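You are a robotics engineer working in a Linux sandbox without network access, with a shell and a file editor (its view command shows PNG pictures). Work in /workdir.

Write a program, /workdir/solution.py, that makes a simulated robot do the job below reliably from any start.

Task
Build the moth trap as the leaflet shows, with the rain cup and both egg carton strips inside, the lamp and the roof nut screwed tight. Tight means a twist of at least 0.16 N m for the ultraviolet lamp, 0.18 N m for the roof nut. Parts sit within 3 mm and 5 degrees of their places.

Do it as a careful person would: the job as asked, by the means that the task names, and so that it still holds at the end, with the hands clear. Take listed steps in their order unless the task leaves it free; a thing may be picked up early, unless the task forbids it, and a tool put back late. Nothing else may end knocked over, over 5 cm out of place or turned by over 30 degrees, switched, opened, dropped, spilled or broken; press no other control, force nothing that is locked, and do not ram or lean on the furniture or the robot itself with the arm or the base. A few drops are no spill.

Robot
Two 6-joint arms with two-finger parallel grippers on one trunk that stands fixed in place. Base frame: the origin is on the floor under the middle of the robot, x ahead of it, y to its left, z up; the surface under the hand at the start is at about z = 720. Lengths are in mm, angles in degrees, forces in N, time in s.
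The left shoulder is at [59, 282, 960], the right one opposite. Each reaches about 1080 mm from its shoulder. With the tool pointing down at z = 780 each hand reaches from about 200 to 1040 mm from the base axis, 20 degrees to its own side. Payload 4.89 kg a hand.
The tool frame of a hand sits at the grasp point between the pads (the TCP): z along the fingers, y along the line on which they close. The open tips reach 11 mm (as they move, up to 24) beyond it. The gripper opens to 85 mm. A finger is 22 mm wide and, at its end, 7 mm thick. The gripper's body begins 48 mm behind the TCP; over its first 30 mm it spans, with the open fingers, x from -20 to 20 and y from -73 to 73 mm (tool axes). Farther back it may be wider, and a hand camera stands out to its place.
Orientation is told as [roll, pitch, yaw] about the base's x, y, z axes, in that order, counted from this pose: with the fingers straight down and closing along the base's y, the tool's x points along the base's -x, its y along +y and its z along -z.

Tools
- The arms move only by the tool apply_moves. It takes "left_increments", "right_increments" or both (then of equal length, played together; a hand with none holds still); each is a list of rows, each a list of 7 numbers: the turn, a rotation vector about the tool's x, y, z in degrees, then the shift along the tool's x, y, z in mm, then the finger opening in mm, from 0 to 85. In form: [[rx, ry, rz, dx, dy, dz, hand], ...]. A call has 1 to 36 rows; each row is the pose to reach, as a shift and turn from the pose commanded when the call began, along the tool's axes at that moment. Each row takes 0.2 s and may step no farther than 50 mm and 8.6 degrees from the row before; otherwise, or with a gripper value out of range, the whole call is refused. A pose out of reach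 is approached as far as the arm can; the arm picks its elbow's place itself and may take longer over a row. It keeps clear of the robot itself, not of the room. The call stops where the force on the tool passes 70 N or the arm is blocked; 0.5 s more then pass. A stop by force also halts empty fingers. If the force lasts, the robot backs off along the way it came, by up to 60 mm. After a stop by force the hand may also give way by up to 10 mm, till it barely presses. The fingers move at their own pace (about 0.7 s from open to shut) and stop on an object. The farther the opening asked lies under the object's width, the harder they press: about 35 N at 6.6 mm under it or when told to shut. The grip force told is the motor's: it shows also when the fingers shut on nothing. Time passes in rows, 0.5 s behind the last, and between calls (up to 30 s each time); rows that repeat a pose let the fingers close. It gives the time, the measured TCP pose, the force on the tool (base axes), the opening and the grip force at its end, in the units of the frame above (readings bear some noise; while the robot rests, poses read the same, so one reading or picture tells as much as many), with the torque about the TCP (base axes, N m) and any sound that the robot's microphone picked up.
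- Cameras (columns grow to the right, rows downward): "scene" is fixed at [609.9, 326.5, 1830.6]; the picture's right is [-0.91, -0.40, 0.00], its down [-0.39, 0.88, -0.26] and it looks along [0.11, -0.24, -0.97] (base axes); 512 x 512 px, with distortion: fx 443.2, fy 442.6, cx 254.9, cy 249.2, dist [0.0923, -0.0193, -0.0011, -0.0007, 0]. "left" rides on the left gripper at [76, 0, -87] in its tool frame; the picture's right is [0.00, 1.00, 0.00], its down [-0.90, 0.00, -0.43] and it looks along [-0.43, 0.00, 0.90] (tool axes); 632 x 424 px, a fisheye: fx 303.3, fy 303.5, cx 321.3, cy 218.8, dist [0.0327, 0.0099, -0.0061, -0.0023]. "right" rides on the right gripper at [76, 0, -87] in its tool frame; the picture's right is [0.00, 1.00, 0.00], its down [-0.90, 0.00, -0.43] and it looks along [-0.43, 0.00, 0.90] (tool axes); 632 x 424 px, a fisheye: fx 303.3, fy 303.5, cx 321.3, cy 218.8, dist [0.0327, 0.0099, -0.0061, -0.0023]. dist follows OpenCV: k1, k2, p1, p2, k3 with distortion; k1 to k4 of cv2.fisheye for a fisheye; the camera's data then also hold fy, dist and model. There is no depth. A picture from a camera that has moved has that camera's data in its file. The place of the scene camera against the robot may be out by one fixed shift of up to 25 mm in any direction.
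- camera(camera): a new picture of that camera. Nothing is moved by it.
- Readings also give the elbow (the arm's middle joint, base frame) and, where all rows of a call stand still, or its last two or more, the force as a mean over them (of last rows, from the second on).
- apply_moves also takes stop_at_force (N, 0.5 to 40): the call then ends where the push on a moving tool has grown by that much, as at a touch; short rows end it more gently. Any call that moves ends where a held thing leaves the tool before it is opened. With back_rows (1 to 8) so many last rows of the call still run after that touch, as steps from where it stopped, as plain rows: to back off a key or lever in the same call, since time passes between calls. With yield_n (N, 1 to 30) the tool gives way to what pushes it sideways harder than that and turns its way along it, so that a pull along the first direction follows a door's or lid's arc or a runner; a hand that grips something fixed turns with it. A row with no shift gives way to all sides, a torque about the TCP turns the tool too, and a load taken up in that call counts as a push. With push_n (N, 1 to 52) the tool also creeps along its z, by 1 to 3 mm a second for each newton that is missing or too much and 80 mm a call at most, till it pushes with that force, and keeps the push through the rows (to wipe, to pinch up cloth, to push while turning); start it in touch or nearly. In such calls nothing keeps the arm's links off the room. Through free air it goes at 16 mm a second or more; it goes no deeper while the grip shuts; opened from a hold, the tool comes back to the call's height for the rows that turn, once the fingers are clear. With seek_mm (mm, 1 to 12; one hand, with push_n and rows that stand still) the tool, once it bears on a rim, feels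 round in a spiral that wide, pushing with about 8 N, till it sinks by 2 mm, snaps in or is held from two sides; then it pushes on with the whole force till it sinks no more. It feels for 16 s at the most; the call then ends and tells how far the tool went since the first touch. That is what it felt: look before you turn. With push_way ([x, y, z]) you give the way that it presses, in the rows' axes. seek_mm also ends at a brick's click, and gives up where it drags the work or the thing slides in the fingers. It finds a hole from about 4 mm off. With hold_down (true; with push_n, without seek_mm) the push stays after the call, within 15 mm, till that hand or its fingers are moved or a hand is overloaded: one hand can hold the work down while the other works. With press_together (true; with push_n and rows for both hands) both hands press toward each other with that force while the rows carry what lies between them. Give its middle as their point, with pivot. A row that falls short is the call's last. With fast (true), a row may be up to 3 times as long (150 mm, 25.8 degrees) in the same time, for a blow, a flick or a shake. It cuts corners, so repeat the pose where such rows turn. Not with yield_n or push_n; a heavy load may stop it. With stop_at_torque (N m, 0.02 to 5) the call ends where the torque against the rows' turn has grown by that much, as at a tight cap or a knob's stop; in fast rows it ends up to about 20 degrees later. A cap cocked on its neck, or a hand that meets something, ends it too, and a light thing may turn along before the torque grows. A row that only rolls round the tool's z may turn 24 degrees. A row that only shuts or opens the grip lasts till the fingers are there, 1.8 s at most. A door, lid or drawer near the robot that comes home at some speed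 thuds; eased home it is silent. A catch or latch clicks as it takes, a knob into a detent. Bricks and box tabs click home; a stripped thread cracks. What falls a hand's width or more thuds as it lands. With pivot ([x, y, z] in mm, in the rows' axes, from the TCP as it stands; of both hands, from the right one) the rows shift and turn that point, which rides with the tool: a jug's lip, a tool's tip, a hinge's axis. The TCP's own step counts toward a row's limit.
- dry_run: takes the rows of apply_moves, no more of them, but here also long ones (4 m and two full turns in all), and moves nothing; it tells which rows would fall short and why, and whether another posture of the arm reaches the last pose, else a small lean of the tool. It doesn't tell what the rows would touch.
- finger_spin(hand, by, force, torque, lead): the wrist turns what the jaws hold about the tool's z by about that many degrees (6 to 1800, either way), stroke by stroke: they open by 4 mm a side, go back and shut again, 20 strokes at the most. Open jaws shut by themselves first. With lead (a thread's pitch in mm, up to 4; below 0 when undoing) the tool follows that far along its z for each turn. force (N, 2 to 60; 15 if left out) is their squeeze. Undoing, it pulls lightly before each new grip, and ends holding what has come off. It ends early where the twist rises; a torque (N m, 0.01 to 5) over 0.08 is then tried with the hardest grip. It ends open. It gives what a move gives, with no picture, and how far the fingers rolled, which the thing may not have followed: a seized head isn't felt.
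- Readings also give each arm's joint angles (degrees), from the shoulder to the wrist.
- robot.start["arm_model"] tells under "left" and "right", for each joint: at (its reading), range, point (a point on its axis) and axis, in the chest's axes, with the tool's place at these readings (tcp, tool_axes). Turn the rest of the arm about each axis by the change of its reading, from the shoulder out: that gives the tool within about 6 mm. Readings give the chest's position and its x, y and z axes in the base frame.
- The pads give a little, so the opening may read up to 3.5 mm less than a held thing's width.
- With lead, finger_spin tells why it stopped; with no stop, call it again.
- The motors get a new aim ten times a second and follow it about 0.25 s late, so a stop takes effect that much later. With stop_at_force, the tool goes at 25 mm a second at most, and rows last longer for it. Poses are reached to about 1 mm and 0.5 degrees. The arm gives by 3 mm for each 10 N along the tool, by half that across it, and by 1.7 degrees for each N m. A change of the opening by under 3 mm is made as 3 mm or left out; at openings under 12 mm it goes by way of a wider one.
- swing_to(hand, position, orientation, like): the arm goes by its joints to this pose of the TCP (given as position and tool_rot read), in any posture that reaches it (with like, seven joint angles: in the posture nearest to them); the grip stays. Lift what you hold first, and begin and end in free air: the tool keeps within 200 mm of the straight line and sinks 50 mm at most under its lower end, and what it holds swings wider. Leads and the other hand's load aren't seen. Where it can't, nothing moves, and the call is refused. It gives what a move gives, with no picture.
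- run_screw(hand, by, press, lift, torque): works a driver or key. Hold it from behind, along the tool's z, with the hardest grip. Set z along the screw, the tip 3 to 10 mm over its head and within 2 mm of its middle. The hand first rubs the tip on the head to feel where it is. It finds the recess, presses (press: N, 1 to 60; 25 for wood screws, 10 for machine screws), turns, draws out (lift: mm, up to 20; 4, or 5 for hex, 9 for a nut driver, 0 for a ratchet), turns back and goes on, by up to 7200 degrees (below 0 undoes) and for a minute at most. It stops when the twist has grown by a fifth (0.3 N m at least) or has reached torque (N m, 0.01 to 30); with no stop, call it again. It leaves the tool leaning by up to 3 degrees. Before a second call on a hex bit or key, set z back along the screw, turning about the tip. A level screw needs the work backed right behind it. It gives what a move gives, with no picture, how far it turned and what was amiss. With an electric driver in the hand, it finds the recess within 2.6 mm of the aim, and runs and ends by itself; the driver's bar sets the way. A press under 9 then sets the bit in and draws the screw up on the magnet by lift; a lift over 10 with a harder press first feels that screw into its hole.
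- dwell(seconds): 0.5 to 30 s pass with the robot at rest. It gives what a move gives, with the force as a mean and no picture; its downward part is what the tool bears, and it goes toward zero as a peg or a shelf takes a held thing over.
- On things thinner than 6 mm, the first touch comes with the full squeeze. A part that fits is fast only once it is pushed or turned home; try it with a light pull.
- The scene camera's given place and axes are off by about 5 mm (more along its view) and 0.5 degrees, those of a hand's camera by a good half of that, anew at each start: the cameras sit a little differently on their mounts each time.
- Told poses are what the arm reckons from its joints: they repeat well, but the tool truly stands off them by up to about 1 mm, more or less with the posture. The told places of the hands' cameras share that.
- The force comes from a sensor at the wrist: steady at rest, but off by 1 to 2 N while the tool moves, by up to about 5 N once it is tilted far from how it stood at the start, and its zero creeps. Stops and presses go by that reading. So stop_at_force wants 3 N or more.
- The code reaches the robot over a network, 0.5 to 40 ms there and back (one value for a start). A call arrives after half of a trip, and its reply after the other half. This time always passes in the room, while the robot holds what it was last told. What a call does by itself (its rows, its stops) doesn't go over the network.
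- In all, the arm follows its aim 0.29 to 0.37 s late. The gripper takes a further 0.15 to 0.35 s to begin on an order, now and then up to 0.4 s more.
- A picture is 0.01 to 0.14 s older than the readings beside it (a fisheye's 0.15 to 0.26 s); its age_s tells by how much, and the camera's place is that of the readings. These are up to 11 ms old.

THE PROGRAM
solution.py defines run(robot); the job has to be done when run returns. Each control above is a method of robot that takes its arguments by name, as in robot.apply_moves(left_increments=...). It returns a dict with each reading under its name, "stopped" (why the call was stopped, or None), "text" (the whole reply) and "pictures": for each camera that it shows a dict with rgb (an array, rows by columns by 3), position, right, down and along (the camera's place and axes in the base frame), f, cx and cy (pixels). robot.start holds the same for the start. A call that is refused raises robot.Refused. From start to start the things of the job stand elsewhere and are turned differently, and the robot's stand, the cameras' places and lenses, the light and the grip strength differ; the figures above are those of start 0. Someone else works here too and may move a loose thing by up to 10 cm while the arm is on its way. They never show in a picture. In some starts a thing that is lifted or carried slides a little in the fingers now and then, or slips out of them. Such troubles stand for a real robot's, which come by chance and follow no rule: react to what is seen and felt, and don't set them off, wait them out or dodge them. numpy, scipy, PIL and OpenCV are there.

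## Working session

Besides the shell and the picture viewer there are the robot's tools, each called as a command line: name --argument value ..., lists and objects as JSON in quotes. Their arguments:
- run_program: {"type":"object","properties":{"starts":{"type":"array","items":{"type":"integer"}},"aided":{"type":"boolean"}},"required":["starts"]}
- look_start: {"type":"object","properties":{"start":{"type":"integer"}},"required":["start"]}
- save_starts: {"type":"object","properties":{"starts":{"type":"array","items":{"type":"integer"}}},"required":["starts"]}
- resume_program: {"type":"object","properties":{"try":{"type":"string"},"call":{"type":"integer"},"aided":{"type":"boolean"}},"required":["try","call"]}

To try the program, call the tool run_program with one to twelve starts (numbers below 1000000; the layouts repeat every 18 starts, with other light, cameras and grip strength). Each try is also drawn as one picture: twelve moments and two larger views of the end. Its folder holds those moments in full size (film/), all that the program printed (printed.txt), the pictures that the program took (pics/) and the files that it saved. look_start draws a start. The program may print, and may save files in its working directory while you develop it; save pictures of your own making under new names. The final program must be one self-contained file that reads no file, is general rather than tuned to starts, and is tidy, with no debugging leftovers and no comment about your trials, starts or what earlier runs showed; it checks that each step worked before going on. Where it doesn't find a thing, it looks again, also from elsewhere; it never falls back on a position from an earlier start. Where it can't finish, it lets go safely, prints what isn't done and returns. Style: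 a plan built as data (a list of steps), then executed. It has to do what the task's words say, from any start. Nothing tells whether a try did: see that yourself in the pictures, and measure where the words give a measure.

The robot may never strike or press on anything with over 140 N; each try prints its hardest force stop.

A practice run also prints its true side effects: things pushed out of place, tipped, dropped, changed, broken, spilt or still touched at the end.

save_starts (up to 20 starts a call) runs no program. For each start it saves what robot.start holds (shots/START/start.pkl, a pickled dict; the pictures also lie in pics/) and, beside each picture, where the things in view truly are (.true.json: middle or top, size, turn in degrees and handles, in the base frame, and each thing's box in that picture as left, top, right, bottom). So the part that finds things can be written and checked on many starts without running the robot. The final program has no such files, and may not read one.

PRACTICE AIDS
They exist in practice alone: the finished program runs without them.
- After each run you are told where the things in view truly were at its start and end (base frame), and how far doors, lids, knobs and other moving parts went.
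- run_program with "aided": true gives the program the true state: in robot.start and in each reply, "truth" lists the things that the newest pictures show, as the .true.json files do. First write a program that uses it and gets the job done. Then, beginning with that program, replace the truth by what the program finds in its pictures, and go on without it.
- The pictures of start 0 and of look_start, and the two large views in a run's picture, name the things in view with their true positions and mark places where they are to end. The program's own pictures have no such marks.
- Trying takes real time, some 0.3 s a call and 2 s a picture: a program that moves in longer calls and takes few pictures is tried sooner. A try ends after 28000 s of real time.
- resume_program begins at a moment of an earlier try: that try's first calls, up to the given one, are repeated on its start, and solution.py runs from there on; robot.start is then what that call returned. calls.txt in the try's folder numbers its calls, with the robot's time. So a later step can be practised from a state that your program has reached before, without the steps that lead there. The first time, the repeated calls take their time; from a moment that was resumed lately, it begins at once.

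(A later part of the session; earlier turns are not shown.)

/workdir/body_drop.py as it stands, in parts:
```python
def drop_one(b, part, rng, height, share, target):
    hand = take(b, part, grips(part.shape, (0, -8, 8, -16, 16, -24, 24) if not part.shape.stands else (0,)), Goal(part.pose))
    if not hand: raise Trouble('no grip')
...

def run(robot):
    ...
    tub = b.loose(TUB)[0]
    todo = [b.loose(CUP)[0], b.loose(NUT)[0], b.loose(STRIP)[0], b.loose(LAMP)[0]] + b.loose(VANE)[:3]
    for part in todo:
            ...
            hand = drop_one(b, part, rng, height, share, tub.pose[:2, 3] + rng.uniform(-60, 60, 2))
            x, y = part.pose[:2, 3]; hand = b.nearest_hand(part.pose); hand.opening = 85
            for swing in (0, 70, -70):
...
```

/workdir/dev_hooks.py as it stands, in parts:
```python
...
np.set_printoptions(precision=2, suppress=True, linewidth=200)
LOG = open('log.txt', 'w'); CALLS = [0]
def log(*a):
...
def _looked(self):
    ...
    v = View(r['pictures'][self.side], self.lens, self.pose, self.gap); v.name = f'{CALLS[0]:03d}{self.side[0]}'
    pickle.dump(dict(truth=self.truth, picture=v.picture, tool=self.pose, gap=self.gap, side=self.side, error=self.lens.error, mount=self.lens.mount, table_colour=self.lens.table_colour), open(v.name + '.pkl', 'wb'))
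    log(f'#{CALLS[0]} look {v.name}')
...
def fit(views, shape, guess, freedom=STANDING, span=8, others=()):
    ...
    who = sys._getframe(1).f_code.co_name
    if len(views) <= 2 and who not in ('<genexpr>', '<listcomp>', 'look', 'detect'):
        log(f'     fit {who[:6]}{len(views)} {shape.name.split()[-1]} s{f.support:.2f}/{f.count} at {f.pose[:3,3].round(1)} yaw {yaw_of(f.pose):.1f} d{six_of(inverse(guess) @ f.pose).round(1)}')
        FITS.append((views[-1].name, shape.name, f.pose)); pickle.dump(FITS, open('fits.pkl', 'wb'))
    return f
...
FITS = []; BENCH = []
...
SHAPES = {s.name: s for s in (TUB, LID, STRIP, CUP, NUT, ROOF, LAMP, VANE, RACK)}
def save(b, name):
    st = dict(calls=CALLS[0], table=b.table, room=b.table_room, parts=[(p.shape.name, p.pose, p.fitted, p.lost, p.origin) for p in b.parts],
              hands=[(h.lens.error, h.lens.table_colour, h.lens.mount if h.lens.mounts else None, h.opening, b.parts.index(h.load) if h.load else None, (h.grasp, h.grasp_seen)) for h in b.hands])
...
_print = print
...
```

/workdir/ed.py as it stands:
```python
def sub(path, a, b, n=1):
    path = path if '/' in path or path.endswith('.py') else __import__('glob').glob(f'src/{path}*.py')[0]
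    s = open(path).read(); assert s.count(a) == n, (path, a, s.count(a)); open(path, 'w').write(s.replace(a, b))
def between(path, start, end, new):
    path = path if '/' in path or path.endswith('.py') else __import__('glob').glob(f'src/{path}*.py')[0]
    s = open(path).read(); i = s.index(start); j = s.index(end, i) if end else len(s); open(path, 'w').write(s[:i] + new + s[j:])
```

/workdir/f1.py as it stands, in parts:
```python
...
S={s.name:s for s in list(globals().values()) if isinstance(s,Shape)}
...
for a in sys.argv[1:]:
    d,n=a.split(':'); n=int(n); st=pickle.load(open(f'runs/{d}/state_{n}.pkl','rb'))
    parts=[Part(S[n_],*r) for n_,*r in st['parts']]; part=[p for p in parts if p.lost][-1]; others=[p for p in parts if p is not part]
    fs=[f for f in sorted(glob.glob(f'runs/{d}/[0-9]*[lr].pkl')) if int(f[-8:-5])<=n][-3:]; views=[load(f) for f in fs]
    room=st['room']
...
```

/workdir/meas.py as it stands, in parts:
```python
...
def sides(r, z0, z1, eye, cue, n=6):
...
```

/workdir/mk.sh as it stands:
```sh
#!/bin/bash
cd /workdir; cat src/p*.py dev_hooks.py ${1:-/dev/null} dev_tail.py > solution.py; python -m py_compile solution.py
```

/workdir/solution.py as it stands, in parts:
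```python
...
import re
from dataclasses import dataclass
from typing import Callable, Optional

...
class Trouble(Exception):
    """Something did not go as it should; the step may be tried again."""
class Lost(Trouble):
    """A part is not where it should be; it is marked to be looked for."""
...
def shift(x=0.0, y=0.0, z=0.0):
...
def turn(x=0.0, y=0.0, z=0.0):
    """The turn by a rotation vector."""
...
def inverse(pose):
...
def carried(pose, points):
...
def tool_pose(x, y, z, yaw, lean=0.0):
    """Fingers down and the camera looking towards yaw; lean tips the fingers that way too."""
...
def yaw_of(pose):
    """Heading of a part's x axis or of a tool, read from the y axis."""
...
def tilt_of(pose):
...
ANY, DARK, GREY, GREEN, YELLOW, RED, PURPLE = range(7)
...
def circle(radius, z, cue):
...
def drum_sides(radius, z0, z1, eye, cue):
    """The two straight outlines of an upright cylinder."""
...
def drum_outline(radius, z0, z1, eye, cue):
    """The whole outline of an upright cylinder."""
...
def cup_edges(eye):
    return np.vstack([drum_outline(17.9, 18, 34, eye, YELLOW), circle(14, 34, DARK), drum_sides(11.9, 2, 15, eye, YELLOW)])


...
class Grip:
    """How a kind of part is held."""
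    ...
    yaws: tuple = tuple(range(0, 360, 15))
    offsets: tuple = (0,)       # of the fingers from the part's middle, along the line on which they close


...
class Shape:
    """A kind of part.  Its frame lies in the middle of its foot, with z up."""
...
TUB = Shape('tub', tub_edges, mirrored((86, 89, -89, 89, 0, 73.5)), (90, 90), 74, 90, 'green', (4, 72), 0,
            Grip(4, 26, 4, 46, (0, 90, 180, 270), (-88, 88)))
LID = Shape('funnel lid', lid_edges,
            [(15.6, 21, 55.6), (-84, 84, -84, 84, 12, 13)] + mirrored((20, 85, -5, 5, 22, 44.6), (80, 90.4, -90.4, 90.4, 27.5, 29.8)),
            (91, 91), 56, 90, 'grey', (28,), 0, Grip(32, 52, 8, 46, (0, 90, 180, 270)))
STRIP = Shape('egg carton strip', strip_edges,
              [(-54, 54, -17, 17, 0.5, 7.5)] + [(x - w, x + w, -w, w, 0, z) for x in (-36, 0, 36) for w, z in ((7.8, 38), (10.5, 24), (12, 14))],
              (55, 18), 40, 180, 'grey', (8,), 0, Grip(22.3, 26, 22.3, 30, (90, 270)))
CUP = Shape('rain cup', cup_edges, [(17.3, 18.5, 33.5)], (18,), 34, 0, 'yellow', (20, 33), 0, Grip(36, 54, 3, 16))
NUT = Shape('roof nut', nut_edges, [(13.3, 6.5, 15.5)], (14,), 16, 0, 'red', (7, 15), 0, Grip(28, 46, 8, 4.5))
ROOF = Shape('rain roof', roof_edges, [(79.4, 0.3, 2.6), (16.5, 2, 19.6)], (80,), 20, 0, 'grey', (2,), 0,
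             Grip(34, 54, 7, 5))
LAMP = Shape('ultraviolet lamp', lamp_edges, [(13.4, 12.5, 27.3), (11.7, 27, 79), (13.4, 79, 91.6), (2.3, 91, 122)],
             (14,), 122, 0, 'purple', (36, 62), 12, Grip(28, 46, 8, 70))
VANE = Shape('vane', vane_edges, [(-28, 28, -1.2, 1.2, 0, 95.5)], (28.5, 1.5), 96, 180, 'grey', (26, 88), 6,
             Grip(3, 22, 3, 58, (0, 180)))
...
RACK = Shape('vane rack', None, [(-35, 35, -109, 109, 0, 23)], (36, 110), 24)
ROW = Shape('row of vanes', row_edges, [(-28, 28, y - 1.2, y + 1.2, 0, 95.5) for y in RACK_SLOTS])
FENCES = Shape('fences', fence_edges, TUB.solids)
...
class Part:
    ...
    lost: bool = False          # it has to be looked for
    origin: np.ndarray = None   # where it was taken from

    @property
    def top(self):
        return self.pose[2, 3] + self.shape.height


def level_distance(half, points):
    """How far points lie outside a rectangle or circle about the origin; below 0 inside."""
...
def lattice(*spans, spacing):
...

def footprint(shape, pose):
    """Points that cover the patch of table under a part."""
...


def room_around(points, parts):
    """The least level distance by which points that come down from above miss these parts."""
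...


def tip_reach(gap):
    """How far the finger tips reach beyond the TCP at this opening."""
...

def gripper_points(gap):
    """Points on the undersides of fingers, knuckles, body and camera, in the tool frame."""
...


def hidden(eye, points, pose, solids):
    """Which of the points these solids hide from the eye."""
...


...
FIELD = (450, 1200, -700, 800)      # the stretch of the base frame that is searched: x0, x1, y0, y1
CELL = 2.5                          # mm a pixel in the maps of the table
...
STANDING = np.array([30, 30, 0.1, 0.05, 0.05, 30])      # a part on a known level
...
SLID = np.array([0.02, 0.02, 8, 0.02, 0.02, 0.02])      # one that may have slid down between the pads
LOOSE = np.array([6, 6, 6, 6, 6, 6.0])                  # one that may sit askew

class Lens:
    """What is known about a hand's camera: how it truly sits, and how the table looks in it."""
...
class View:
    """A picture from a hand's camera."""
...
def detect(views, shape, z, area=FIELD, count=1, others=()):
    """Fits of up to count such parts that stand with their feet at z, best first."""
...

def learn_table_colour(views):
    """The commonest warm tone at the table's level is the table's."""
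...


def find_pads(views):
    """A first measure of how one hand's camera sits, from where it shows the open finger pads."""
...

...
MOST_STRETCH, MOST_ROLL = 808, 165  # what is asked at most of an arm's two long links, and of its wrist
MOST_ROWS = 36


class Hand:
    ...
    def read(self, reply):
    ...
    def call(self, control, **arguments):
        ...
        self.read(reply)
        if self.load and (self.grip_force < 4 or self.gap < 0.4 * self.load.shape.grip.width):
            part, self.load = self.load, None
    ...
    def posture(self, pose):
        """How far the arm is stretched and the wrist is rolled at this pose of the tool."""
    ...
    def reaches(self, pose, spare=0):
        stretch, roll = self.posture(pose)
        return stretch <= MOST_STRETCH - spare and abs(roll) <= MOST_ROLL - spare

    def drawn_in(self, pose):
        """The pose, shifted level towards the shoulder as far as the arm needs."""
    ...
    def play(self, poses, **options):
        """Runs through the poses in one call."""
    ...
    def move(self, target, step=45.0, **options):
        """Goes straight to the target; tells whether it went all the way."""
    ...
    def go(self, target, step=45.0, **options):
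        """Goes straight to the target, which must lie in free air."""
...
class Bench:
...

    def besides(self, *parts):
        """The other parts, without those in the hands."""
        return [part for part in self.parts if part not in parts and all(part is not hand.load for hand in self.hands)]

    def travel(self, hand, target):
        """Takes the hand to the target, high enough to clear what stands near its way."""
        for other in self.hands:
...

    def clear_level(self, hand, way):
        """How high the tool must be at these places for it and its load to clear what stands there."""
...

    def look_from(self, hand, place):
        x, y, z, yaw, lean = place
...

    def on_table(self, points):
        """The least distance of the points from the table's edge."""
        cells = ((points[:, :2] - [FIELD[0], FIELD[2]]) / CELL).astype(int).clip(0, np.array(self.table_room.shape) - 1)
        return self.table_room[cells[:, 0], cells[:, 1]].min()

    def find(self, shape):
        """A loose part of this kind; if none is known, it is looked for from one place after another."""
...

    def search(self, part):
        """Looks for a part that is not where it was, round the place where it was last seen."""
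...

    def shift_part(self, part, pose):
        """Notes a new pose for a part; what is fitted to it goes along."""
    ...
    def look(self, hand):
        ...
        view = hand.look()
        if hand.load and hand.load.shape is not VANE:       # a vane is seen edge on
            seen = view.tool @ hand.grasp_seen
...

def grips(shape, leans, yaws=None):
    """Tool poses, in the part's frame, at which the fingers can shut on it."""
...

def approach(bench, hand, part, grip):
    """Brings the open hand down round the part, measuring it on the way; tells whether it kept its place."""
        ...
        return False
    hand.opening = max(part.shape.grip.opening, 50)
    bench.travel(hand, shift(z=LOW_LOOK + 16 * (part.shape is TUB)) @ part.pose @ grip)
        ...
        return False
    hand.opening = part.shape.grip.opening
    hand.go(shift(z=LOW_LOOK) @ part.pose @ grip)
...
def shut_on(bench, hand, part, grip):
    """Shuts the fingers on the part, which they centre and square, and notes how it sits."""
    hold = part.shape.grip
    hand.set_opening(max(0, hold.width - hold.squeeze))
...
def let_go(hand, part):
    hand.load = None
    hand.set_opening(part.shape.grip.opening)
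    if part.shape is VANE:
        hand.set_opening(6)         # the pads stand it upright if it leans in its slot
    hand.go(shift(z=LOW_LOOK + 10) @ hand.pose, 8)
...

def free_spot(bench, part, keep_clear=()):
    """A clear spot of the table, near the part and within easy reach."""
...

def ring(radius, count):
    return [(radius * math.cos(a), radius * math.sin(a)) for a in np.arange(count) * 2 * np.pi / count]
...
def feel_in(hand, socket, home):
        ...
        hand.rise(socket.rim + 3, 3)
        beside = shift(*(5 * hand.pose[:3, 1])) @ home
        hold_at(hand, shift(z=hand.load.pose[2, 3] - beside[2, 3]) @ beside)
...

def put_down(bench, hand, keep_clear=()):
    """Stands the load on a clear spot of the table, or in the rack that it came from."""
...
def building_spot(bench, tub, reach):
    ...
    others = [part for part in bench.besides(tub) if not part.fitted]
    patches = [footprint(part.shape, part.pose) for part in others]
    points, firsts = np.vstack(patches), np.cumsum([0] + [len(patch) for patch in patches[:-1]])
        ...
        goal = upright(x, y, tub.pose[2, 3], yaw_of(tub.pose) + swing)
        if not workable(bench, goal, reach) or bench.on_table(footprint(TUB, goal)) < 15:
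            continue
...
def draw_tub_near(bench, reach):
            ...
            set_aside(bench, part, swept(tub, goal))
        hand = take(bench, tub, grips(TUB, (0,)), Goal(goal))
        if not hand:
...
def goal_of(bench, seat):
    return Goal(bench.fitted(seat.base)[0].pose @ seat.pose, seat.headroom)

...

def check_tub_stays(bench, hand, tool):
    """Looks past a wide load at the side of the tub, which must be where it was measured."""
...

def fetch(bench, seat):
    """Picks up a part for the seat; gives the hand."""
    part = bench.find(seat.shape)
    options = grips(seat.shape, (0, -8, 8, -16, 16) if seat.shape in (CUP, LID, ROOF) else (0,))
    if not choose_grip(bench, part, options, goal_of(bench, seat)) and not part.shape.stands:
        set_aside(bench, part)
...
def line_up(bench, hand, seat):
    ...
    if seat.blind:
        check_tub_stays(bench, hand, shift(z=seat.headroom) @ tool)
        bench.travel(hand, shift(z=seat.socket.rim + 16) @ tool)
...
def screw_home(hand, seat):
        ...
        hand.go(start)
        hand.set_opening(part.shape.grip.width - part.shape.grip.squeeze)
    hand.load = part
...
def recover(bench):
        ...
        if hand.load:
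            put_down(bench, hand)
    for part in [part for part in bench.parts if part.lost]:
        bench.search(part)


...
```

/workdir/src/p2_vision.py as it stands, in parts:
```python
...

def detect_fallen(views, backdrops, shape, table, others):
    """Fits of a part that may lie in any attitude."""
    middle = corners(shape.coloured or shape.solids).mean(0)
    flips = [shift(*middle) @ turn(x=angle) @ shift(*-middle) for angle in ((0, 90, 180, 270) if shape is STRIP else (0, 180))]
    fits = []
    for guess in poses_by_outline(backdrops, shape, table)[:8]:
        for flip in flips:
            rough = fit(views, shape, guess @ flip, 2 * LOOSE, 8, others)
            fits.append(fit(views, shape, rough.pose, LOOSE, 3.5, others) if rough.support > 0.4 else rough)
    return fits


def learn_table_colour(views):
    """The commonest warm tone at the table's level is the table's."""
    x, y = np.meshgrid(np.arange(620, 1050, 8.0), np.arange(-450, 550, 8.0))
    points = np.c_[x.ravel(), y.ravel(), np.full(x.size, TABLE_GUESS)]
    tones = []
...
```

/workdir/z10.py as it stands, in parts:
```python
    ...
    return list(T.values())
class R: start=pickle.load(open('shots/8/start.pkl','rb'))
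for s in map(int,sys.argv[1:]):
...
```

View /workdir/v/m.png

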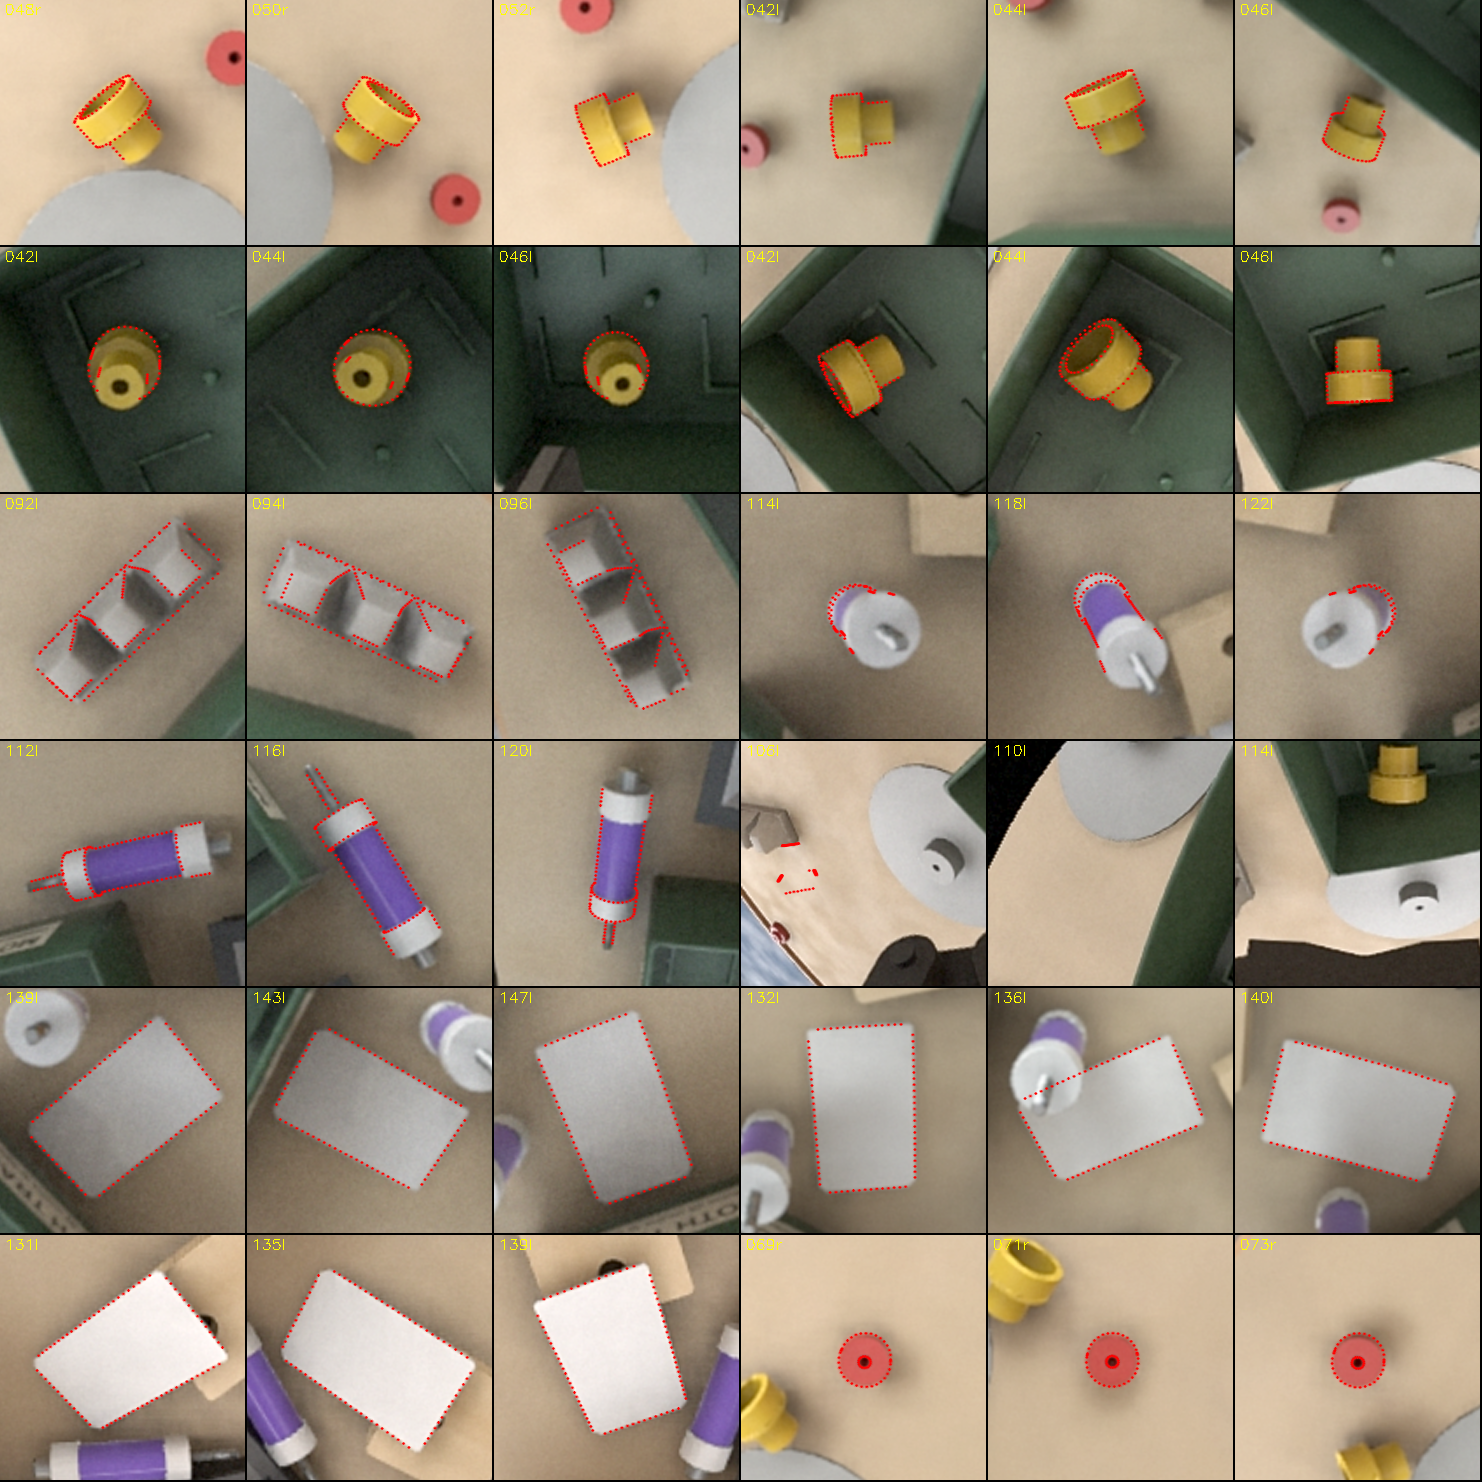

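```bash
cd /workdir && python - <<'EOF'
from ed import *
# ---- shapes
sub('p1', '''    return np.vstack([drum_outline(17.9, 18, 34, eye, YELLOW), circle(14, 34, DARK), drum_sides(11.9, 2, 15, eye, YELLOW)])''',
'''    foot = drum_sides(11.9, 2, 15, eye, YELLOW) if eye[2] > 70 else np.vstack([drum_outline(11.9, 0, 17, eye, YELLOW), circle(3.5, 0, DARK)])
    return np.vstack([drum_outline(17.9, 18, 34, eye, YELLOW), circle(14, 34, DARK), foot])''')
sub('p1', '''    offsets: tuple = (0,)       # of the fingers from the part's middle, along the line on which they close
''', '''    offsets: tuple = (0,)       # of the fingers from the part's middle, along the line on which they close
''')
sub('p1', '''ROW = Shape(''', '''BY_ITS_EDGES = Grip(57, 66, 8, 58, (90, 270))         # how a fallen vane is held
ROW = Shape(''')
sub('p1', '''    origin: np.ndarray = None   # where it was taken from

    @property
    def top(self):
        return self.pose[2, 3] + self.shape.height
''', '''    fallen: bool = False        # it does not stand upright on the table or in its rack
    origin: np.ndarray = None   # where it was taken from

    @property
    def top(self):
        return self.pose[2, 3] + self.shape.height

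    @property
    def bottom(self):
        return carried(self.pose, corners(self.shape.solids))[:, 2].min() - 0.4

    @property
    def middle(self):
        return (self.pose @ shift(z=self.shape.height / 2))[:3, 3]

    @property
    def grip(self):
        return BY_ITS_EDGES if self.fallen and self.shape is VANE else self.shape.grip
''')
between('p1', 'def footprint(shape, pose):', 'def room_around', '''def footprint(half, pose):
    """Points that cover a rectangle or circle about this pose."""
    length, width = half[0], half[-1]
    points = lattice((-length, length), (-width, width), (0, 0), spacing=12)
    if len(half) == 1:
        points *= (length / np.maximum(np.linalg.norm(points, axis=1), length))[:, None]
    return carried(pose, points)


''')
between('p1', 'def gripper_points(gap):', 'def hidden', '''def finger_tips(gap):
    """Points on the ends of the fingers, in the tool frame."""
    tips = lattice((-11, 11), (gap / 2, gap / 2 + 8), (tip_reach(gap), tip_reach(gap)), spacing=6)
    return np.vstack([tips, tips * [1, -1, 1]])


def gripper_points(gap):
    """Points on the fingers, knuckles, body, camera and wrist, in the tool frame."""
    half = gap / 2
    links = np.vstack([lattice((-11, 11), (half + 14, half + 14), (-10, -10), spacing=8),
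                       lattice((-20, 20), (half, half + 32), (-20, -20), spacing=10)])
    wrist = [circle(48 + 12 * (z < -180), z, ANY)[::4, :3] for z in range(-90, -300, -25)]
    return np.vstack([finger_tips(gap), links, links * [1, -1, 1], lattice((-20, 20), (-73, 73), (-48, -48), spacing=14),
                      lattice((-48, 104), (-46, 46), (-66, -66), spacing=14), *wrist])


''')
sub('p3', 'self.load.shape.grip.width', 'self.load.grip.width')
sub('p3', '''        return stretch <= MOST_STRETCH - spare and abs(roll) <= MOST_ROLL - spare''', '''        return stretch <= MOST_STRETCH - spare and abs(roll) <= MOST_ROLL - spare''')
sub('p3', 'MOST_ROWS = 36\n', 'MOST_LEAN, MOST_ROWS = 58, 36       # of the tool; of a call\n')

# ---- vision
between('p2', 'def detect_fallen', 'def learn_table_colour', '''def detect_fallen(views, backdrops, shape, table, others):
    """Fits of a part that may lie in any attitude."""
    hull = corners(shape.coloured or shape.solids)
    middle = (hull.max(0) + hull.min(0)) / 2
    flips = [shift(*middle) @ turn(x=angle) @ shift(*-middle) for angle in ((0, 90, 180, 270) if shape is STRIP else (0, 180))]
    least = 0.25 * np.prod(np.sort(np.ptp(hull, axis=0))[1:]) / Backdrop.CELL ** 2
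    fits = []
    for guess in poses_by_outline(backdrops, shape, table)[:8]:
        for flip in flips:
            rough = fit(views, shape, guess @ flip, 2 * LOOSE, 8, others)
            if rough.support > 0.4 and sum(b.covered(carried(rough.pose, hull)) for b in backdrops) > least * len(views):
                fits.append(fit(views, shape, rough.pose, LOOSE, 3.5, others))
    return [found for found in fits if found.good and Part(shape, found.pose).bottom > table - 6]


''')

# ---- bench
between('p4', '    def besides(self', '    def travel', '''    def besides(self, *parts):
        """The other parts that stand on the table or sit in the trap."""
        held = [hand.load for hand in self.hands]
        return [part for part in self.parts if part not in parts and part not in held and not part.fallen]

''')
between('p4', '    def clear_level', '    def look_from', '''    def clear_level(self, hand, way, lean=0.0):
        """How high the tool must be at these places for it and its load to clear what stands there."""
        zones = [(140, -40), (80, tip_reach(hand.gap))]         # how far each part of the hand reaches out, and down
        if max(lean, tilt_of(hand.pose)) > 26:
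            zones += [(140, 15), (300, -60)]
        if hand.load:
            points = carried(hand.grasp, corners(hand.load.shape.solids))
            if hand.load.fallen:
                zones.append(np.linalg.norm(points, axis=1).max() + [14, 0])
            else:
                zones.append((np.linalg.norm(hand.load.shape.half) + 14, hand.pose[2, 3] - hand.load.bottom))
        level = self.table + max(hang for _, hang in zones) + 12
        for part in self.besides():
            distance = level_distance(part.shape.half, carried(inverse(part.pose), way)).min()
            level = max([level] + [part.top + hang + 18 for radius, hang in zones if distance < radius])
        return level

    def cruise(self, hand, target):
        way = np.linspace(hand.pose[:3, 3], target[:3, 3], 40)
        level = max(way[0, 2], way[-1, 2], self.clear_level(hand, way, tilt_of(target)))
        step = 25 if hand.load else 45
        if level > way[0, 2] + 4:
            hand.rise(level - way[0, 2], step)
        if level > way[-1, 2] + 4:
            hand.go(hand.drawn_in(shift(z=level - way[-1, 2]) @ target), step)
        hand.go(target, step)

''')
between('p4', '    def on_table', '    def find', '''    def on_table(self, points):
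        """How far the points are from the table's edge and from foreign things."""
        cells = ((points[..., :2] - [FIELD[0], FIELD[2]]) / CELL).astype(int).clip(0, np.array(self.table_room.shape) - 1)
        return self.table_room[cells[..., 0], cells[..., 1]]

''')
between('p4', '    def search(self', '    def shift_part', '''    def look_round(self, x, y):
        """Three views of a place, from different sides."""
        hand, views = self.nearest_hand(shift(x, y)), []
        hand.opening = 85
        for swing in (0, 70, -70):
            tool = hand.drawn_in(tool_pose(x, y, self.table + 200, math.degrees(math.atan2(y - hand.shoulder[1], x)) + swing))
            self.travel(hand, hand.drawn_in(shift(z=max(0, self.clear_level(hand, tool[None, :3, 3]) - tool[2, 3])) @ tool))
            views.append(hand.look())
        return views

    def locate(self, views, part, x, y):
        """Finds a lost part in the views of a place, standing or fallen; tells whether it was there."""
        area, others = (x - 240, x + 240, y - 240, y + 240), self.besides(part)
        known = part.pose if part.fitted else part.origin
        z = part.pose[2, 3] if part.fitted else self.table
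        fits = [fit(views, part.shape, known, STANDING / 10, 5, others)] if known is not None else []
        fits = [found for found in fits if found.good and found.expected > 80]
        if part.shape is not VANE:
            fits += detect(views, part.shape, z, area, 1, others)
        upright_fit = max(fits, key=lambda f: f.score, default=None)
        if not part.fitted and not (upright_fit and upright_fit.support > 0.74):
            backdrops = [Backdrop(view, part.shape, self.table, area, others, lambda p: self.on_table(p) > 2) for view in views]
            found = max(detect_fallen(views, backdrops, part.shape, self.table, others), key=lambda f: f.score, default=None)
            if found and not (upright_fit and upright_fit.score > 0.85 * found.score):
                part.pose, part.lost, part.fallen = found.pose, False, True
                return True
        if upright_fit:
            self.shift_part(part, standing(upright_fit.pose, upright_fit.pose[2, 3]))
            part.lost = part.fallen = False
        return bool(upright_fit)

    def search(self, part):
        """Looks for a lost part, first where it was last seen and then all over the table; gives the views of it."""
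        last = part.middle[:2]
        elsewhere = sorted(lattice((700, 900), (-380, 480), spacing=290), key=lambda place: np.linalg.norm(place - last))
        part.fallen = not part.fitted
        for x, y in [last] + elsewhere:
            views = self.look_round(x, y)
            if self.locate(views, part, x, y):
                return views
        raise Lost(part, 'was not found again')

''')
sub('p4', "if hand.load and hand.load.shape is not VANE:       # a vane is seen edge on", "if hand.load and hand.load.shape is not VANE and not hand.load.fallen:      # a vane is seen edge on")

# ---- handling
between('p5', 'def grips(shape', 'def approach', '''def grips(grip, leans):
    """Tool poses, in the part's frame, at which the fingers can shut on it."""
    def height(lean):           # of the pads' middle, with their lowest corner as high as the tips should be
        return grip.tips + 11 * (abs(math.sin(math.radians(lean))) + abs(math.cos(math.radians(lean))))
    return [turn(z=yaw) @ tool_pose(0, offset, height(lean), 0, lean) @ shift(z=11 - tip_reach(grip.width))
            for lean in leans for yaw in grip.yaws for offset in grip.offsets]


def likenesses(shape, pose):
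    """The poses in which the part would look the same."""
    return [pose @ turn(z=yaw) for yaw in np.arange(0, 360, shape.period or 30)]


def effort(bench, hand, part, tool, headroom):
    """How awkward it is to bring the open hand down to this pose; infinite where it cannot be done."""
    if -tool[2, 2] < math.cos(math.radians(MOST_LEAN)) or not hand.reaches(shift(z=headroom) @ tool, 3):
        return math.inf
    points = gripper_points(part.grip.opening)
    if carried(tool, points[points[:, 2] < -15])[:, 2].min() < bench.table + 8:
        return math.inf
    room = room_around(carried(tool, points), bench.besides(part))
    if room < 4:
        return math.inf
    return 0.04 * abs(hand.posture(tool)[1]) + 0.5 * tilt_of(tool) + 0.01 * tilt_of(tool) ** 2 + 2 * max(0, 16 - room)


@dataclass
class Goal:
    """Where a part may be put."""
    poses: list
    headroom: float = 45        # from how far over them the part comes down


def best_pose(bench, hand, part, grasp, goal):
    """The least effort with which the part, so held, can be put at the goal, and its pose then."""
    efforts = [effort(bench, hand, part, pose @ inverse(grasp), goal.headroom) for pose in goal.poses]
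    return min(efforts), goal.poses[int(np.argmin(efforts))]


def choose_grip(bench, part, options, goal, hands=None):
    """The hand and the grip that suit best both for taking the part and for putting it at the goal."""
    ways = sorted(((effort(bench, hand, part, part.pose @ grip, HIGH_LOOK), index, hand, grip)
                   for hand in hands or bench.hands for index, grip in enumerate(options)), key=lambda way: way[:2])
    least, best = math.inf, None
    for taking, _, hand, grip in ways:
        if taking < least:
            total = taking + best_pose(bench, hand, part, inverse(grip), goal)[0]
            if total < least:
                least, best = total, (hand, grip)
    return best


''')
sub('p5', 'max(part.shape.grip.opening, 50)', 'max(part.grip.opening, 50)')
sub('p5', 'hand.opening = part.shape.grip.opening', 'hand.opening = part.grip.opening')
sub('p5', 'hold = part.shape.grip', 'hold = part.grip')
sub('p5', '''    hand.set_opening(part.shape.grip.opening)
    if part.shape is VANE:
''', '''    hand.set_opening(part.grip.opening)
    if part.grip is VANE.grip:
''')
between('p5', 'def free_spot', 'def ring', '''def free_spots(bench, part, patch, keep_clear=(), roomy=32):
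    """Clear spots of the table for a patch of points, near the part and within easy reach; best first."""
    spots = lattice((580, 940), (-560, 620), (bench.table, bench.table), spacing=15)
    points = spots[:, None] + patch
    room = np.min([bench.on_table(points).min(1) + 10] + [
        level_distance(other.shape.half, carried(inverse(other.pose), points)).min(1) - 0.15 * other.shape.height
        for other in bench.besides(part) + list(keep_clear)], axis=0)
    reach = np.linalg.norm((spots - bench.nearest_hand(part.pose).shoulder)[:, :2], axis=1)
    cost = 0.1 * np.linalg.norm(spots - part.middle, axis=1) + 2 * (reach - 850).clip(0) + 3 * (roomy - room).clip(0)
    cost[(room < 11) | (reach > 895)] = math.inf
    best = []
    while len(best) < 10 and cost.min() < math.inf:
        best.append(shift(*spots[cost.argmin()]))
        cost[np.linalg.norm(spots - best[-1][:3, 3], axis=1) < 70] = math.inf
    if not best:
        raise Trouble(f'there is no room for the {part.shape.name}')
    return best


def resting_place(bench, part, keep_clear=()):
    """Where a loose part can stand: a vane in an empty slot of the rack, any other on the table."""
    if part.shape is VANE:
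        slots = [vane.origin for vane in bench.parts if vane.shape is VANE and (vane.fitted or vane is part)]
        return Goal([pose for slot in slots for pose in likenesses(VANE, slot)], 60)
    if part.fallen:
        spots = free_spots(bench, part, footprint((np.linalg.norm(part.shape.half),), np.eye(4)), roomy=50)
        return Goal([spot @ turn(z=yaw) for spot in spots for yaw in range(0, 360, 30)])
    heading = turn(z=yaw_of(part.pose))
    return Goal(likenesses(part.shape, free_spots(bench, part, footprint(part.shape.half, heading), keep_clear)[0] @ heading))


''')
sub('p5', "beside = shift(*(5 * hand.pose[:3, 1])) @ home", "beside = shift(*(5 * (home if hand.load.shape is VANE else hand.pose)[:3, 1])) @ home")
between('p5', 'def put_down', None, '''def put_down(bench, hand, goal):
    """Puts the load at the goal, on the table or in the rack, and lets it go."""
    part = hand.load
    spot = best_pose(bench, hand, part, hand.grasp, goal)[1]
    racked = part.shape is VANE and tilt_of(spot) < 1
    bench.travel(hand, shift(z=45 if racked else 20) @ spot @ inverse(hand.grasp))
    bench.look(hand)
    if racked:
        feel_in(hand, Socket(RACK.height - VANE.stands, inside=7, force=6, slack=22), spot)
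    else:
        hand.move(shift(z=-8) @ spot @ inverse(hand.grasp), 1.0, stop_at_force=4)
    let_go(hand, part)
    part.pose, part.lost = spot, part.fallen


def set_aside(bench, part, keep_clear=()):
    """Moves a loose part to a clear spot within easy reach."""
    hand = take(bench, part, grips(part.grip, (0, -8, 8, -16, 16, -24, 24)), resting_place(bench, part, keep_clear))
    if not hand:
        raise Trouble(f'the {part.shape.name} cannot be gripped')
    lift(hand, 20)
    put_down(bench, hand, resting_place(bench, part, keep_clear))
    bench.follow(hand.look(), part)


# ---------------------------------------------------------------- picking up what has fallen

def settled(bench, part):
    """The pose of a fallen part, made level and set on the table where it nearly is so."""
    pose, middle = part.pose, part.middle
    if part.shape is VANE:
        if pose[2, 2] < 0:
            pose = pose @ shift(z=VANE.height) @ turn(x=180)
        normal = pose[:3, 1] * np.sign(pose[2, 1])
        if normal[2] > math.cos(math.radians(3)):
            pose = shift(*middle) @ turn(*np.degrees(np.cross(normal, [0, 0, 1]))) @ shift(*-middle) @ pose
    elif not part.shape.period:     # round: its x axis is put level
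        pose = pose @ turn(z=math.degrees(math.atan2(-pose[2, 0], pose[2, 1])))
    gap = Part(part.shape, pose).bottom - bench.table
    return shift(z=-gap * (gap < 3)) @ pose


def clear_of_floor(part, grip):
    """The grip, raised until the finger tips stay over what the part lies on."""
    tool = part.pose @ grip
    floor = part.bottom + 2
    if part.shape is VANE:
        floor = max(part.bottom + 0.5, (tool @ shift(z=tip_reach(part.grip.width) - 11))[2, 3] - 5)
    return inverse(part.pose) @ shift(z=max(0, floor - carried(tool, finger_tips(part.grip.width))[:, 2].min())) @ tool


def grips_as_it_lies(part):
    """The grips from above that a fallen part allows."""
    most = 16 if part.shape in (LID, ROOF) else 180
    options = grips(part.grip, range(-most, most + 1, 4 if part.shape.period else 8))
    if part.shape is VANE:          # either end may be its top; held aslant, it can be taken lower down
        options += [shift(z=-22) @ grip for grip in options if abs(grip[1, 2]) > 0.6]
        options += [shift(z=VANE.height) @ turn(x=180) @ grip for grip in options]
    tools = [(part.pose @ grip, grip) for grip in options]
    return [grip for tool, grip in tools if -tool[2, 2] > math.cos(math.radians(MOST_LEAN)) and abs(tool[2, 1]) < 0.45]


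def lying_place(bench, part):
    """Poses on the table in which the part can be laid so that it can then be stood up."""
    size = math.hypot(part.shape.height / 2, part.shape.half[0])
    turning = [grip for grip in grips(replace(part.grip, yaws=(90, 270)), (-54, -36, 36, 54))]
    ways = []
    for spot in free_spots(bench, part, footprint((size,), np.eye(4)), roomy=70):
        for yaw, tilt in lattice((0, 330), (-90, 90), spacing=30):
            if abs(tilt) == 90:
                laid = Part(part.shape, spot @ turn(z=yaw) @ turn(x=tilt) @ shift(z=-part.shape.height / 2), fallen=True)
                laid.pose = shift(z=bench.table - laid.bottom) @ laid.pose
                efforts = sorted(effort(bench, bench.nearest_hand(spot), laid, laid.pose @ clear_of_floor(laid, grip), HIGH_LOOK)
                                 for grip in turning)
                ways.append((min(efforts[0], 200) + min(efforts[1], 200), laid.pose))
    return Goal([pose for _, pose in sorted(ways, key=lambda way: way[0])[:40]])


def shut_on_fallen(bench, hand, part, grip, views):
    """Measures a fallen part once more from near by, feels down to it and shuts the fingers on it."""
    def over(height):           # back from the grip, square to the line on which the fingers close
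        tool = part.pose @ clear_of_floor(part, grip)
        return shift(*(height * ([0, 0, 1] - tool[2, 1] * tool[:3, 1]))) @ tool
    hand.opening = 85
    bench.travel(hand, over(70))
    found = fit(views + [hand.look()], part.shape, part.pose, LOOSE, 5, bench.besides(part))
    if not found.good:
        raise Lost(part, 'is not where it was')
    before, part.pose = part.pose, found.pose
    part.pose = min((settled(bench, part) @ way for way in alike(part.shape)), key=lambda pose: np.abs(pose - before)[:3, :3].sum())
    hand.opening = part.grip.opening
    hand.go(over(30), 20)
    hand.move(over(10), 3, stop_at_force=5) and hand.move(over(-3 * (part.shape is VANE)), 0.7, stop_at_force=4)
    if hand.stopped:
        if hand.pose[2, 3] > over(8)[2, 3]:
            raise Lost(part, 'cannot be reached')
        floor = carried(hand.pose, finger_tips(hand.gap))[:, 2].min()
        if part.shape is VANE and abs(floor - part.bottom) < 4:
            part.pose = shift(z=floor - part.bottom) @ part.pose
        hand.play([shift(z=0.4 + floor - carried(hand.pose, finger_tips(part.grip.width))[:, 2].min()) @ hand.pose] * 2)
    hand.set_opening(max(0, part.grip.width - part.grip.squeeze))
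    if hand.grip_force < 8:
        raise Lost(part, 'is not between the fingers')
    hand.load, hand.grasp = part, inverse(hand.pose) @ part.pose


def alike(shape):
    """The changes of pose that leave the part looking the same."""
    turns = likenesses(shape, np.eye(4)) if shape.period else [turn(z=yaw) for yaw in range(360)]
    return turns + [shift(z=VANE.height) @ turn(x=180) @ way for way in turns if shape is VANE]


def stand_up(bench, part, views):
    """Stands a fallen part up; where that cannot be done in one move, lays it where it can."""
    part.pose = settled(bench, part)
    plain = grips_as_it_lies(part)
    options = [clear_of_floor(part, grip) for grip in plain]
    for place in (resting_place, lying_place):
        goal = place(bench, part)
        goal.poses += [pose @ shift(z=VANE.height) @ turn(x=180) for pose in goal.poses if part.shape is VANE]
        choice = choose_grip(bench, part, options, goal)
        if choice:
            hand, grip = choice
            shut_on_fallen(bench, hand, part, next(p for p, o in zip(plain, options) if o is grip), views)
            lift(hand, 30)
            put_down(bench, hand, goal)
            return
    raise Lost(part, 'cannot be gripped where it lies')


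def retrieve(bench, part):
    """Finds a lost part, and sees to it that it stands where it can be taken."""
    for _ in range(4):
        views = bench.search(part)
        if not part.fallen:
            return
        part.lost = True
        stand_up(bench, part, views)
    raise Lost(part, 'does not stay upright')
''')
sub('p5', "    racked = part.shape is VANE and tilt_of(spot) < 1\n", "    racked = part.shape is VANE and tilt_of(spot) < 1\n    if racked and spot[2, 2] < 0:\n        flip = shift(z=VANE.height) @ turn(x=180)\n        spot, hand.grasp = spot @ flip, hand.grasp @ flip\n    if racked:\n        part.origin = spot\n")
sub('p1', "from dataclasses import dataclass\n", "from dataclasses import dataclass, replace\n")

# ---- job
sub('p6', "footprint(part.shape, part.pose)", "footprint(part.shape.half, part.pose)")
sub('p6', "bench.on_table(footprint(TUB, goal)) < 15", "bench.on_table(footprint(TUB.half, goal)).min() < 15")
sub('p6', "grips(TUB, (0,)), Goal(goal))", "grips(TUB.grip, (0,)), Goal([goal]))")
sub('p6', "Goal(bench.fitted(seat.base)[0].pose @ seat.pose, seat.headroom)", "Goal(likenesses(seat.shape, bench.fitted(seat.base)[0].pose @ seat.pose), seat.headroom)")
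sub('p6', "options = grips(seat.shape, (0,", "options = grips(part.grip, (0,")
sub('p6', "goal_of(bench, seat)) and not part.shape.stands:", "goal_of(bench, seat)) and part.shape is not VANE:")
between('p6', 'def check_tub_stays', 'def fetch', '''def check_trap_stays(bench, hand, tool):
    """Looks past a wide load at the side of the trap, which must be where it was measured."""
    part = (bench.fitted(LID) or bench.fitted(TUB))[0]
    found = fit([bench.look_down_on(hand, part, tool, 190)], part.shape, part.pose, NEAR, 5, bench.besides(part))
    if found.expected > 25 and found.support < 0.4:
        raise Lost(part, 'is not where it was')


''')
sub('p6', 'check_tub_stays(bench, hand, shift', 'check_trap_stays(bench, hand, shift')
sub('p2', "LOOSE = np.array", "NEAR = np.array([1, 1, 0.1, 0.05, 0.05, 1])             # one that should be where it was\nLOOSE = np.array")
sub('p4', "known, STANDING / 10, 5", "known, NEAR, 5")
sub('p6', "hand.set_opening(part.shape.grip.opening)", "hand.set_opening(part.grip.opening)")
sub('p6', "part.shape.grip.width - part.shape.grip.squeeze", "part.grip.width - part.grip.squeeze")
sub('p7', "            put_down(bench, hand)\n", "            put_down(bench, hand, resting_place(bench, hand.load))\n")
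sub('p7', "        bench.search(part)\n", "        retrieve(bench, part)\n")
s = open('dev_hooks.py').read()
s = s.replace("p.fitted, p.lost, p.origin)", "p.fitted, p.lost, p.fallen, p.origin)")
s = s.replace("if len(views) <= 2 and who not in ('<genexpr>', '<listcomp>', 'look', 'detect'):", "if who not in ('<genexpr>', '<listcomp>', 'look', 'detect', 'detect_fallen'):")
s += '''
_locate = Bench.locate
def _loc(self, views, part, x, y):
    t = time.time(); save(self, 'locate'); r = _locate(self, views, part, x, y)
    log('! locate', part.shape.name, r, 'fallen' * part.fallen, part.middle.round(1), 'tilt', round(math.degrees(math.acos(min(1, part.pose[2, 2])))), f'{time.time() - t:.0f}s')
    tell(self.nearest_hand(shift(x, y)), part.shape.name)
    if r: FITS.append((views[-1].name, part.shape.name, part.pose)); pickle.dump(FITS, open('fits.pkl', 'wb'))
    return r
Bench.locate = _loc
_choose = choose_grip
def choose_grip(b, part, options, goal, hands=None):
    t = time.time(); r = _choose(b, part, options, goal, hands)
    if part.fallen:
        end = r and best_pose(b, r[0], part, inverse(r[1]), goal)[1]
        log('! choose', len(options), len(goal.poses), f'{time.time() - t:.0f}s', r and (r[0].side, 'lean', round(tilt_of(part.pose @ r[1])), round(tilt_of(end @ r[1])), 'to', end[:3, 3].round(), round(tilt_of(end))))
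    return r
'''
open('dev_hooks.py', 'w').write(s)
sub('f1.py', "Part(S[n_],*r)", "Part(S[n_],*r[:3])")
s = open('body_drop.py').read()
s = s.replace("grips(part.shape, (0,", "grips(part.grip, (0,").replace("Goal(part.pose)", "Goal([part.pose])")
i = s.index("            x, y = part.pose[:2, 3]; hand")
s = s[:i] + '''            log('! DROP', part.shape.name, share); save(b, 'drop')
        except Trouble as e:
            log('! trouble', e)
        ok = carry_out(b, 'retrieve', lambda b: [retrieve(b, p) for p in b.parts if p.lost])
        log('! RESULT', part.shape.name, ok)
        if not ok:
            for h in b.hands: h.load = None; h.set_opening(85); h.rise(60)
            b.parts = [p for p in b.parts if not p.lost]
ATTEMPTS = 2
'''
s = s.replace("todo = [b.loose(CUP)[0], b.loose(NUT)[0], b.loose(STRIP)[0], b.loose(LAMP)[0]] + b.loose(VANE)[:3]", "todo = [b.loose(CUP)[0], b.loose(STRIP)[0], b.loose(LAMP)[0]] + b.loose(VANE)[:1] * 2")
open('body_drop.py', 'w').write(s)
EOF
./mk.sh body_drop.py; python f1.py 027_start10:52 027_start15:46 027_start17:46 027_start17:114 027_start17:139
cat > f2.py <<'EOF'
# f2.py dir:state : offline locate + grip choice
import pickle,sys,glob
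exec(open('solution.py').read().replace("open('log.txt', 'w')","sys.stdout").replace("save(self, 'locate'); ","").replace("pickle.dump(FITS, open('fits.pkl', 'wb'))","0"))
class R: start=pickle.load(open('shots/8/start.pkl','rb'))
def load(f):
    r = pickle.load(open(f, 'rb')); lens = Lens(); lens.error = r['error']; lens.table_colour = r['table_colour']; lens.mounts = [r['mount']] * 30
    v = View(r['picture'], lens, r['tool'], r['gap']); v.name = f[-8:-4]; return v
tell=lambda *a:0
class Stop(Exception): pass
def shut_on_fallen(*a): raise Stop
for a in sys.argv[1:]:
    d,n=a.split(':'); b=Bench(R()); st=pickle.load(open(f'runs/{d}/state_{n}.pkl','rb'))
    b.table,b.table_room=st['table'],st['room']; b.parts=[Part(SHAPES[k],*(r if len(r)==5 else (*r[:3],False,r[3]))) for k,*r in st['parts']]
    part=[p for p in b.parts if p.lost][-1]; part.fallen=not part.fitted
    views=[load(f) for f in [f for f in sorted(glob.glob(f'runs/{d}/[0-9]*[lr].pkl')) if int(f[-8:-5])<=int(n)][-3:]]
    _print(a)
    if b.locate(views,part,*part.middle[:2]) and part.fallen:
        try: stand_up(b,part,views)
        except (Stop,Trouble) as e: _print('  ->',e or 'go')
EOF
python f2.py 027_start10:52 027_start11:46 027_start15:46 027_start17:46 027_start10:96 027_start10:122 027_start15:120 027_start10:147 027_start11:140 027_start17:139 027_start10:73 2>&1 | grep -v " fit "
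```

```text
027_start10:52 cup 0.5+2.4s [ 711.5 -216.9  735. ] tilt 76 [(0.81, 232, 76), (0.8, 231, 76), (0.8, 229, 76)]
027_start15:46 cup 0.5+2.3s [818.5 136.1 747.8] tilt 158 [(0.73, 227, 158), (0.73, 224, 158), (0.72, 222, 158)]
027_start17:46 cup 0.5+2.2s [806.9 -31.7 745.2] tilt 58 [(0.65, 186, 58), (0.64, 184, 59), (0.63, 182, 59)]
027_start17:114 none
027_start17:139 vane 0.5+1.9s [776.7 231.5 739.2] tilt 69 [(1.0, 234, 69), (1.0, 234, 69), (1.0, 234, 69)]
027_start10:52
! locate rain cup True fallen [ 711.4 -217.   734.9] tilt 76 4s
! choose 90 120 4s ('right', 'lean', 40, 36, 'to', array([ 670., -261.,  720.]), 0)
  -> 
027_start11:46
! locate rain cup True fallen [780.9 -19.2 733.4] tilt 73 4s
! choose 84 120 4s ('right', 'lean', 38, 36, 'to', array([ 745., -381.,  719.]), 0)
  -> 
027_start15:46
! locate rain cup True fallen [818.5 136.1 747.8] tilt 158 2s
! choose 362 120 1s None
! choose 362 40 0s None
  -> the rain cup cannot be gripped where it lies
027_start17:46
! locate rain cup True fallen [806.9 -31.9 744.7] tilt 59 3s
! choose 142 120 0s None
! choose 142 40 0s None
  -> the rain cup cannot be gripped where it lies
027_start10:96
! locate egg carton strip True  [663.6  36.9 739.9] tilt 0 2s
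027_start10:122
! locate ultraviolet lamp True  [689.6 179.2 780.9] tilt 0 0s
027_start15:120
! locate ultraviolet lamp True fallen [713.5 263.1 734.4] tilt 91 4s
! choose 86 120 0s None
! choose 86 40 0s None
  -> the ultraviolet lamp cannot be gripped where it lies
027_start10:147
! locate vane True fallen [750.1 194.1 722.7] tilt 90 2s
! choose 220 4 0s ('left', 'lean', 38, 52, 'to', array([661., 300., 823.]), 0)
  -> 
027_start11:140
! locate vane True fallen [771.4 263.9 720.9] tilt 90 2s
! choose 220 4 0s ('right', 'lean', 46, 44, 'to', array([674., 346., 822.]), 0)
  -> 
027_start17:139
! locate vane True fallen [776.7 231.5 739.2] tilt 111 2s
! choose 204 4 0s ('left', 'lean', 21, 48, 'to', array([745., 323., 726.]), 0)
  -> 
027_start10:73
! locate roof nut True  [ 662.3 -174.2  727.8] tilt 0 1s
```

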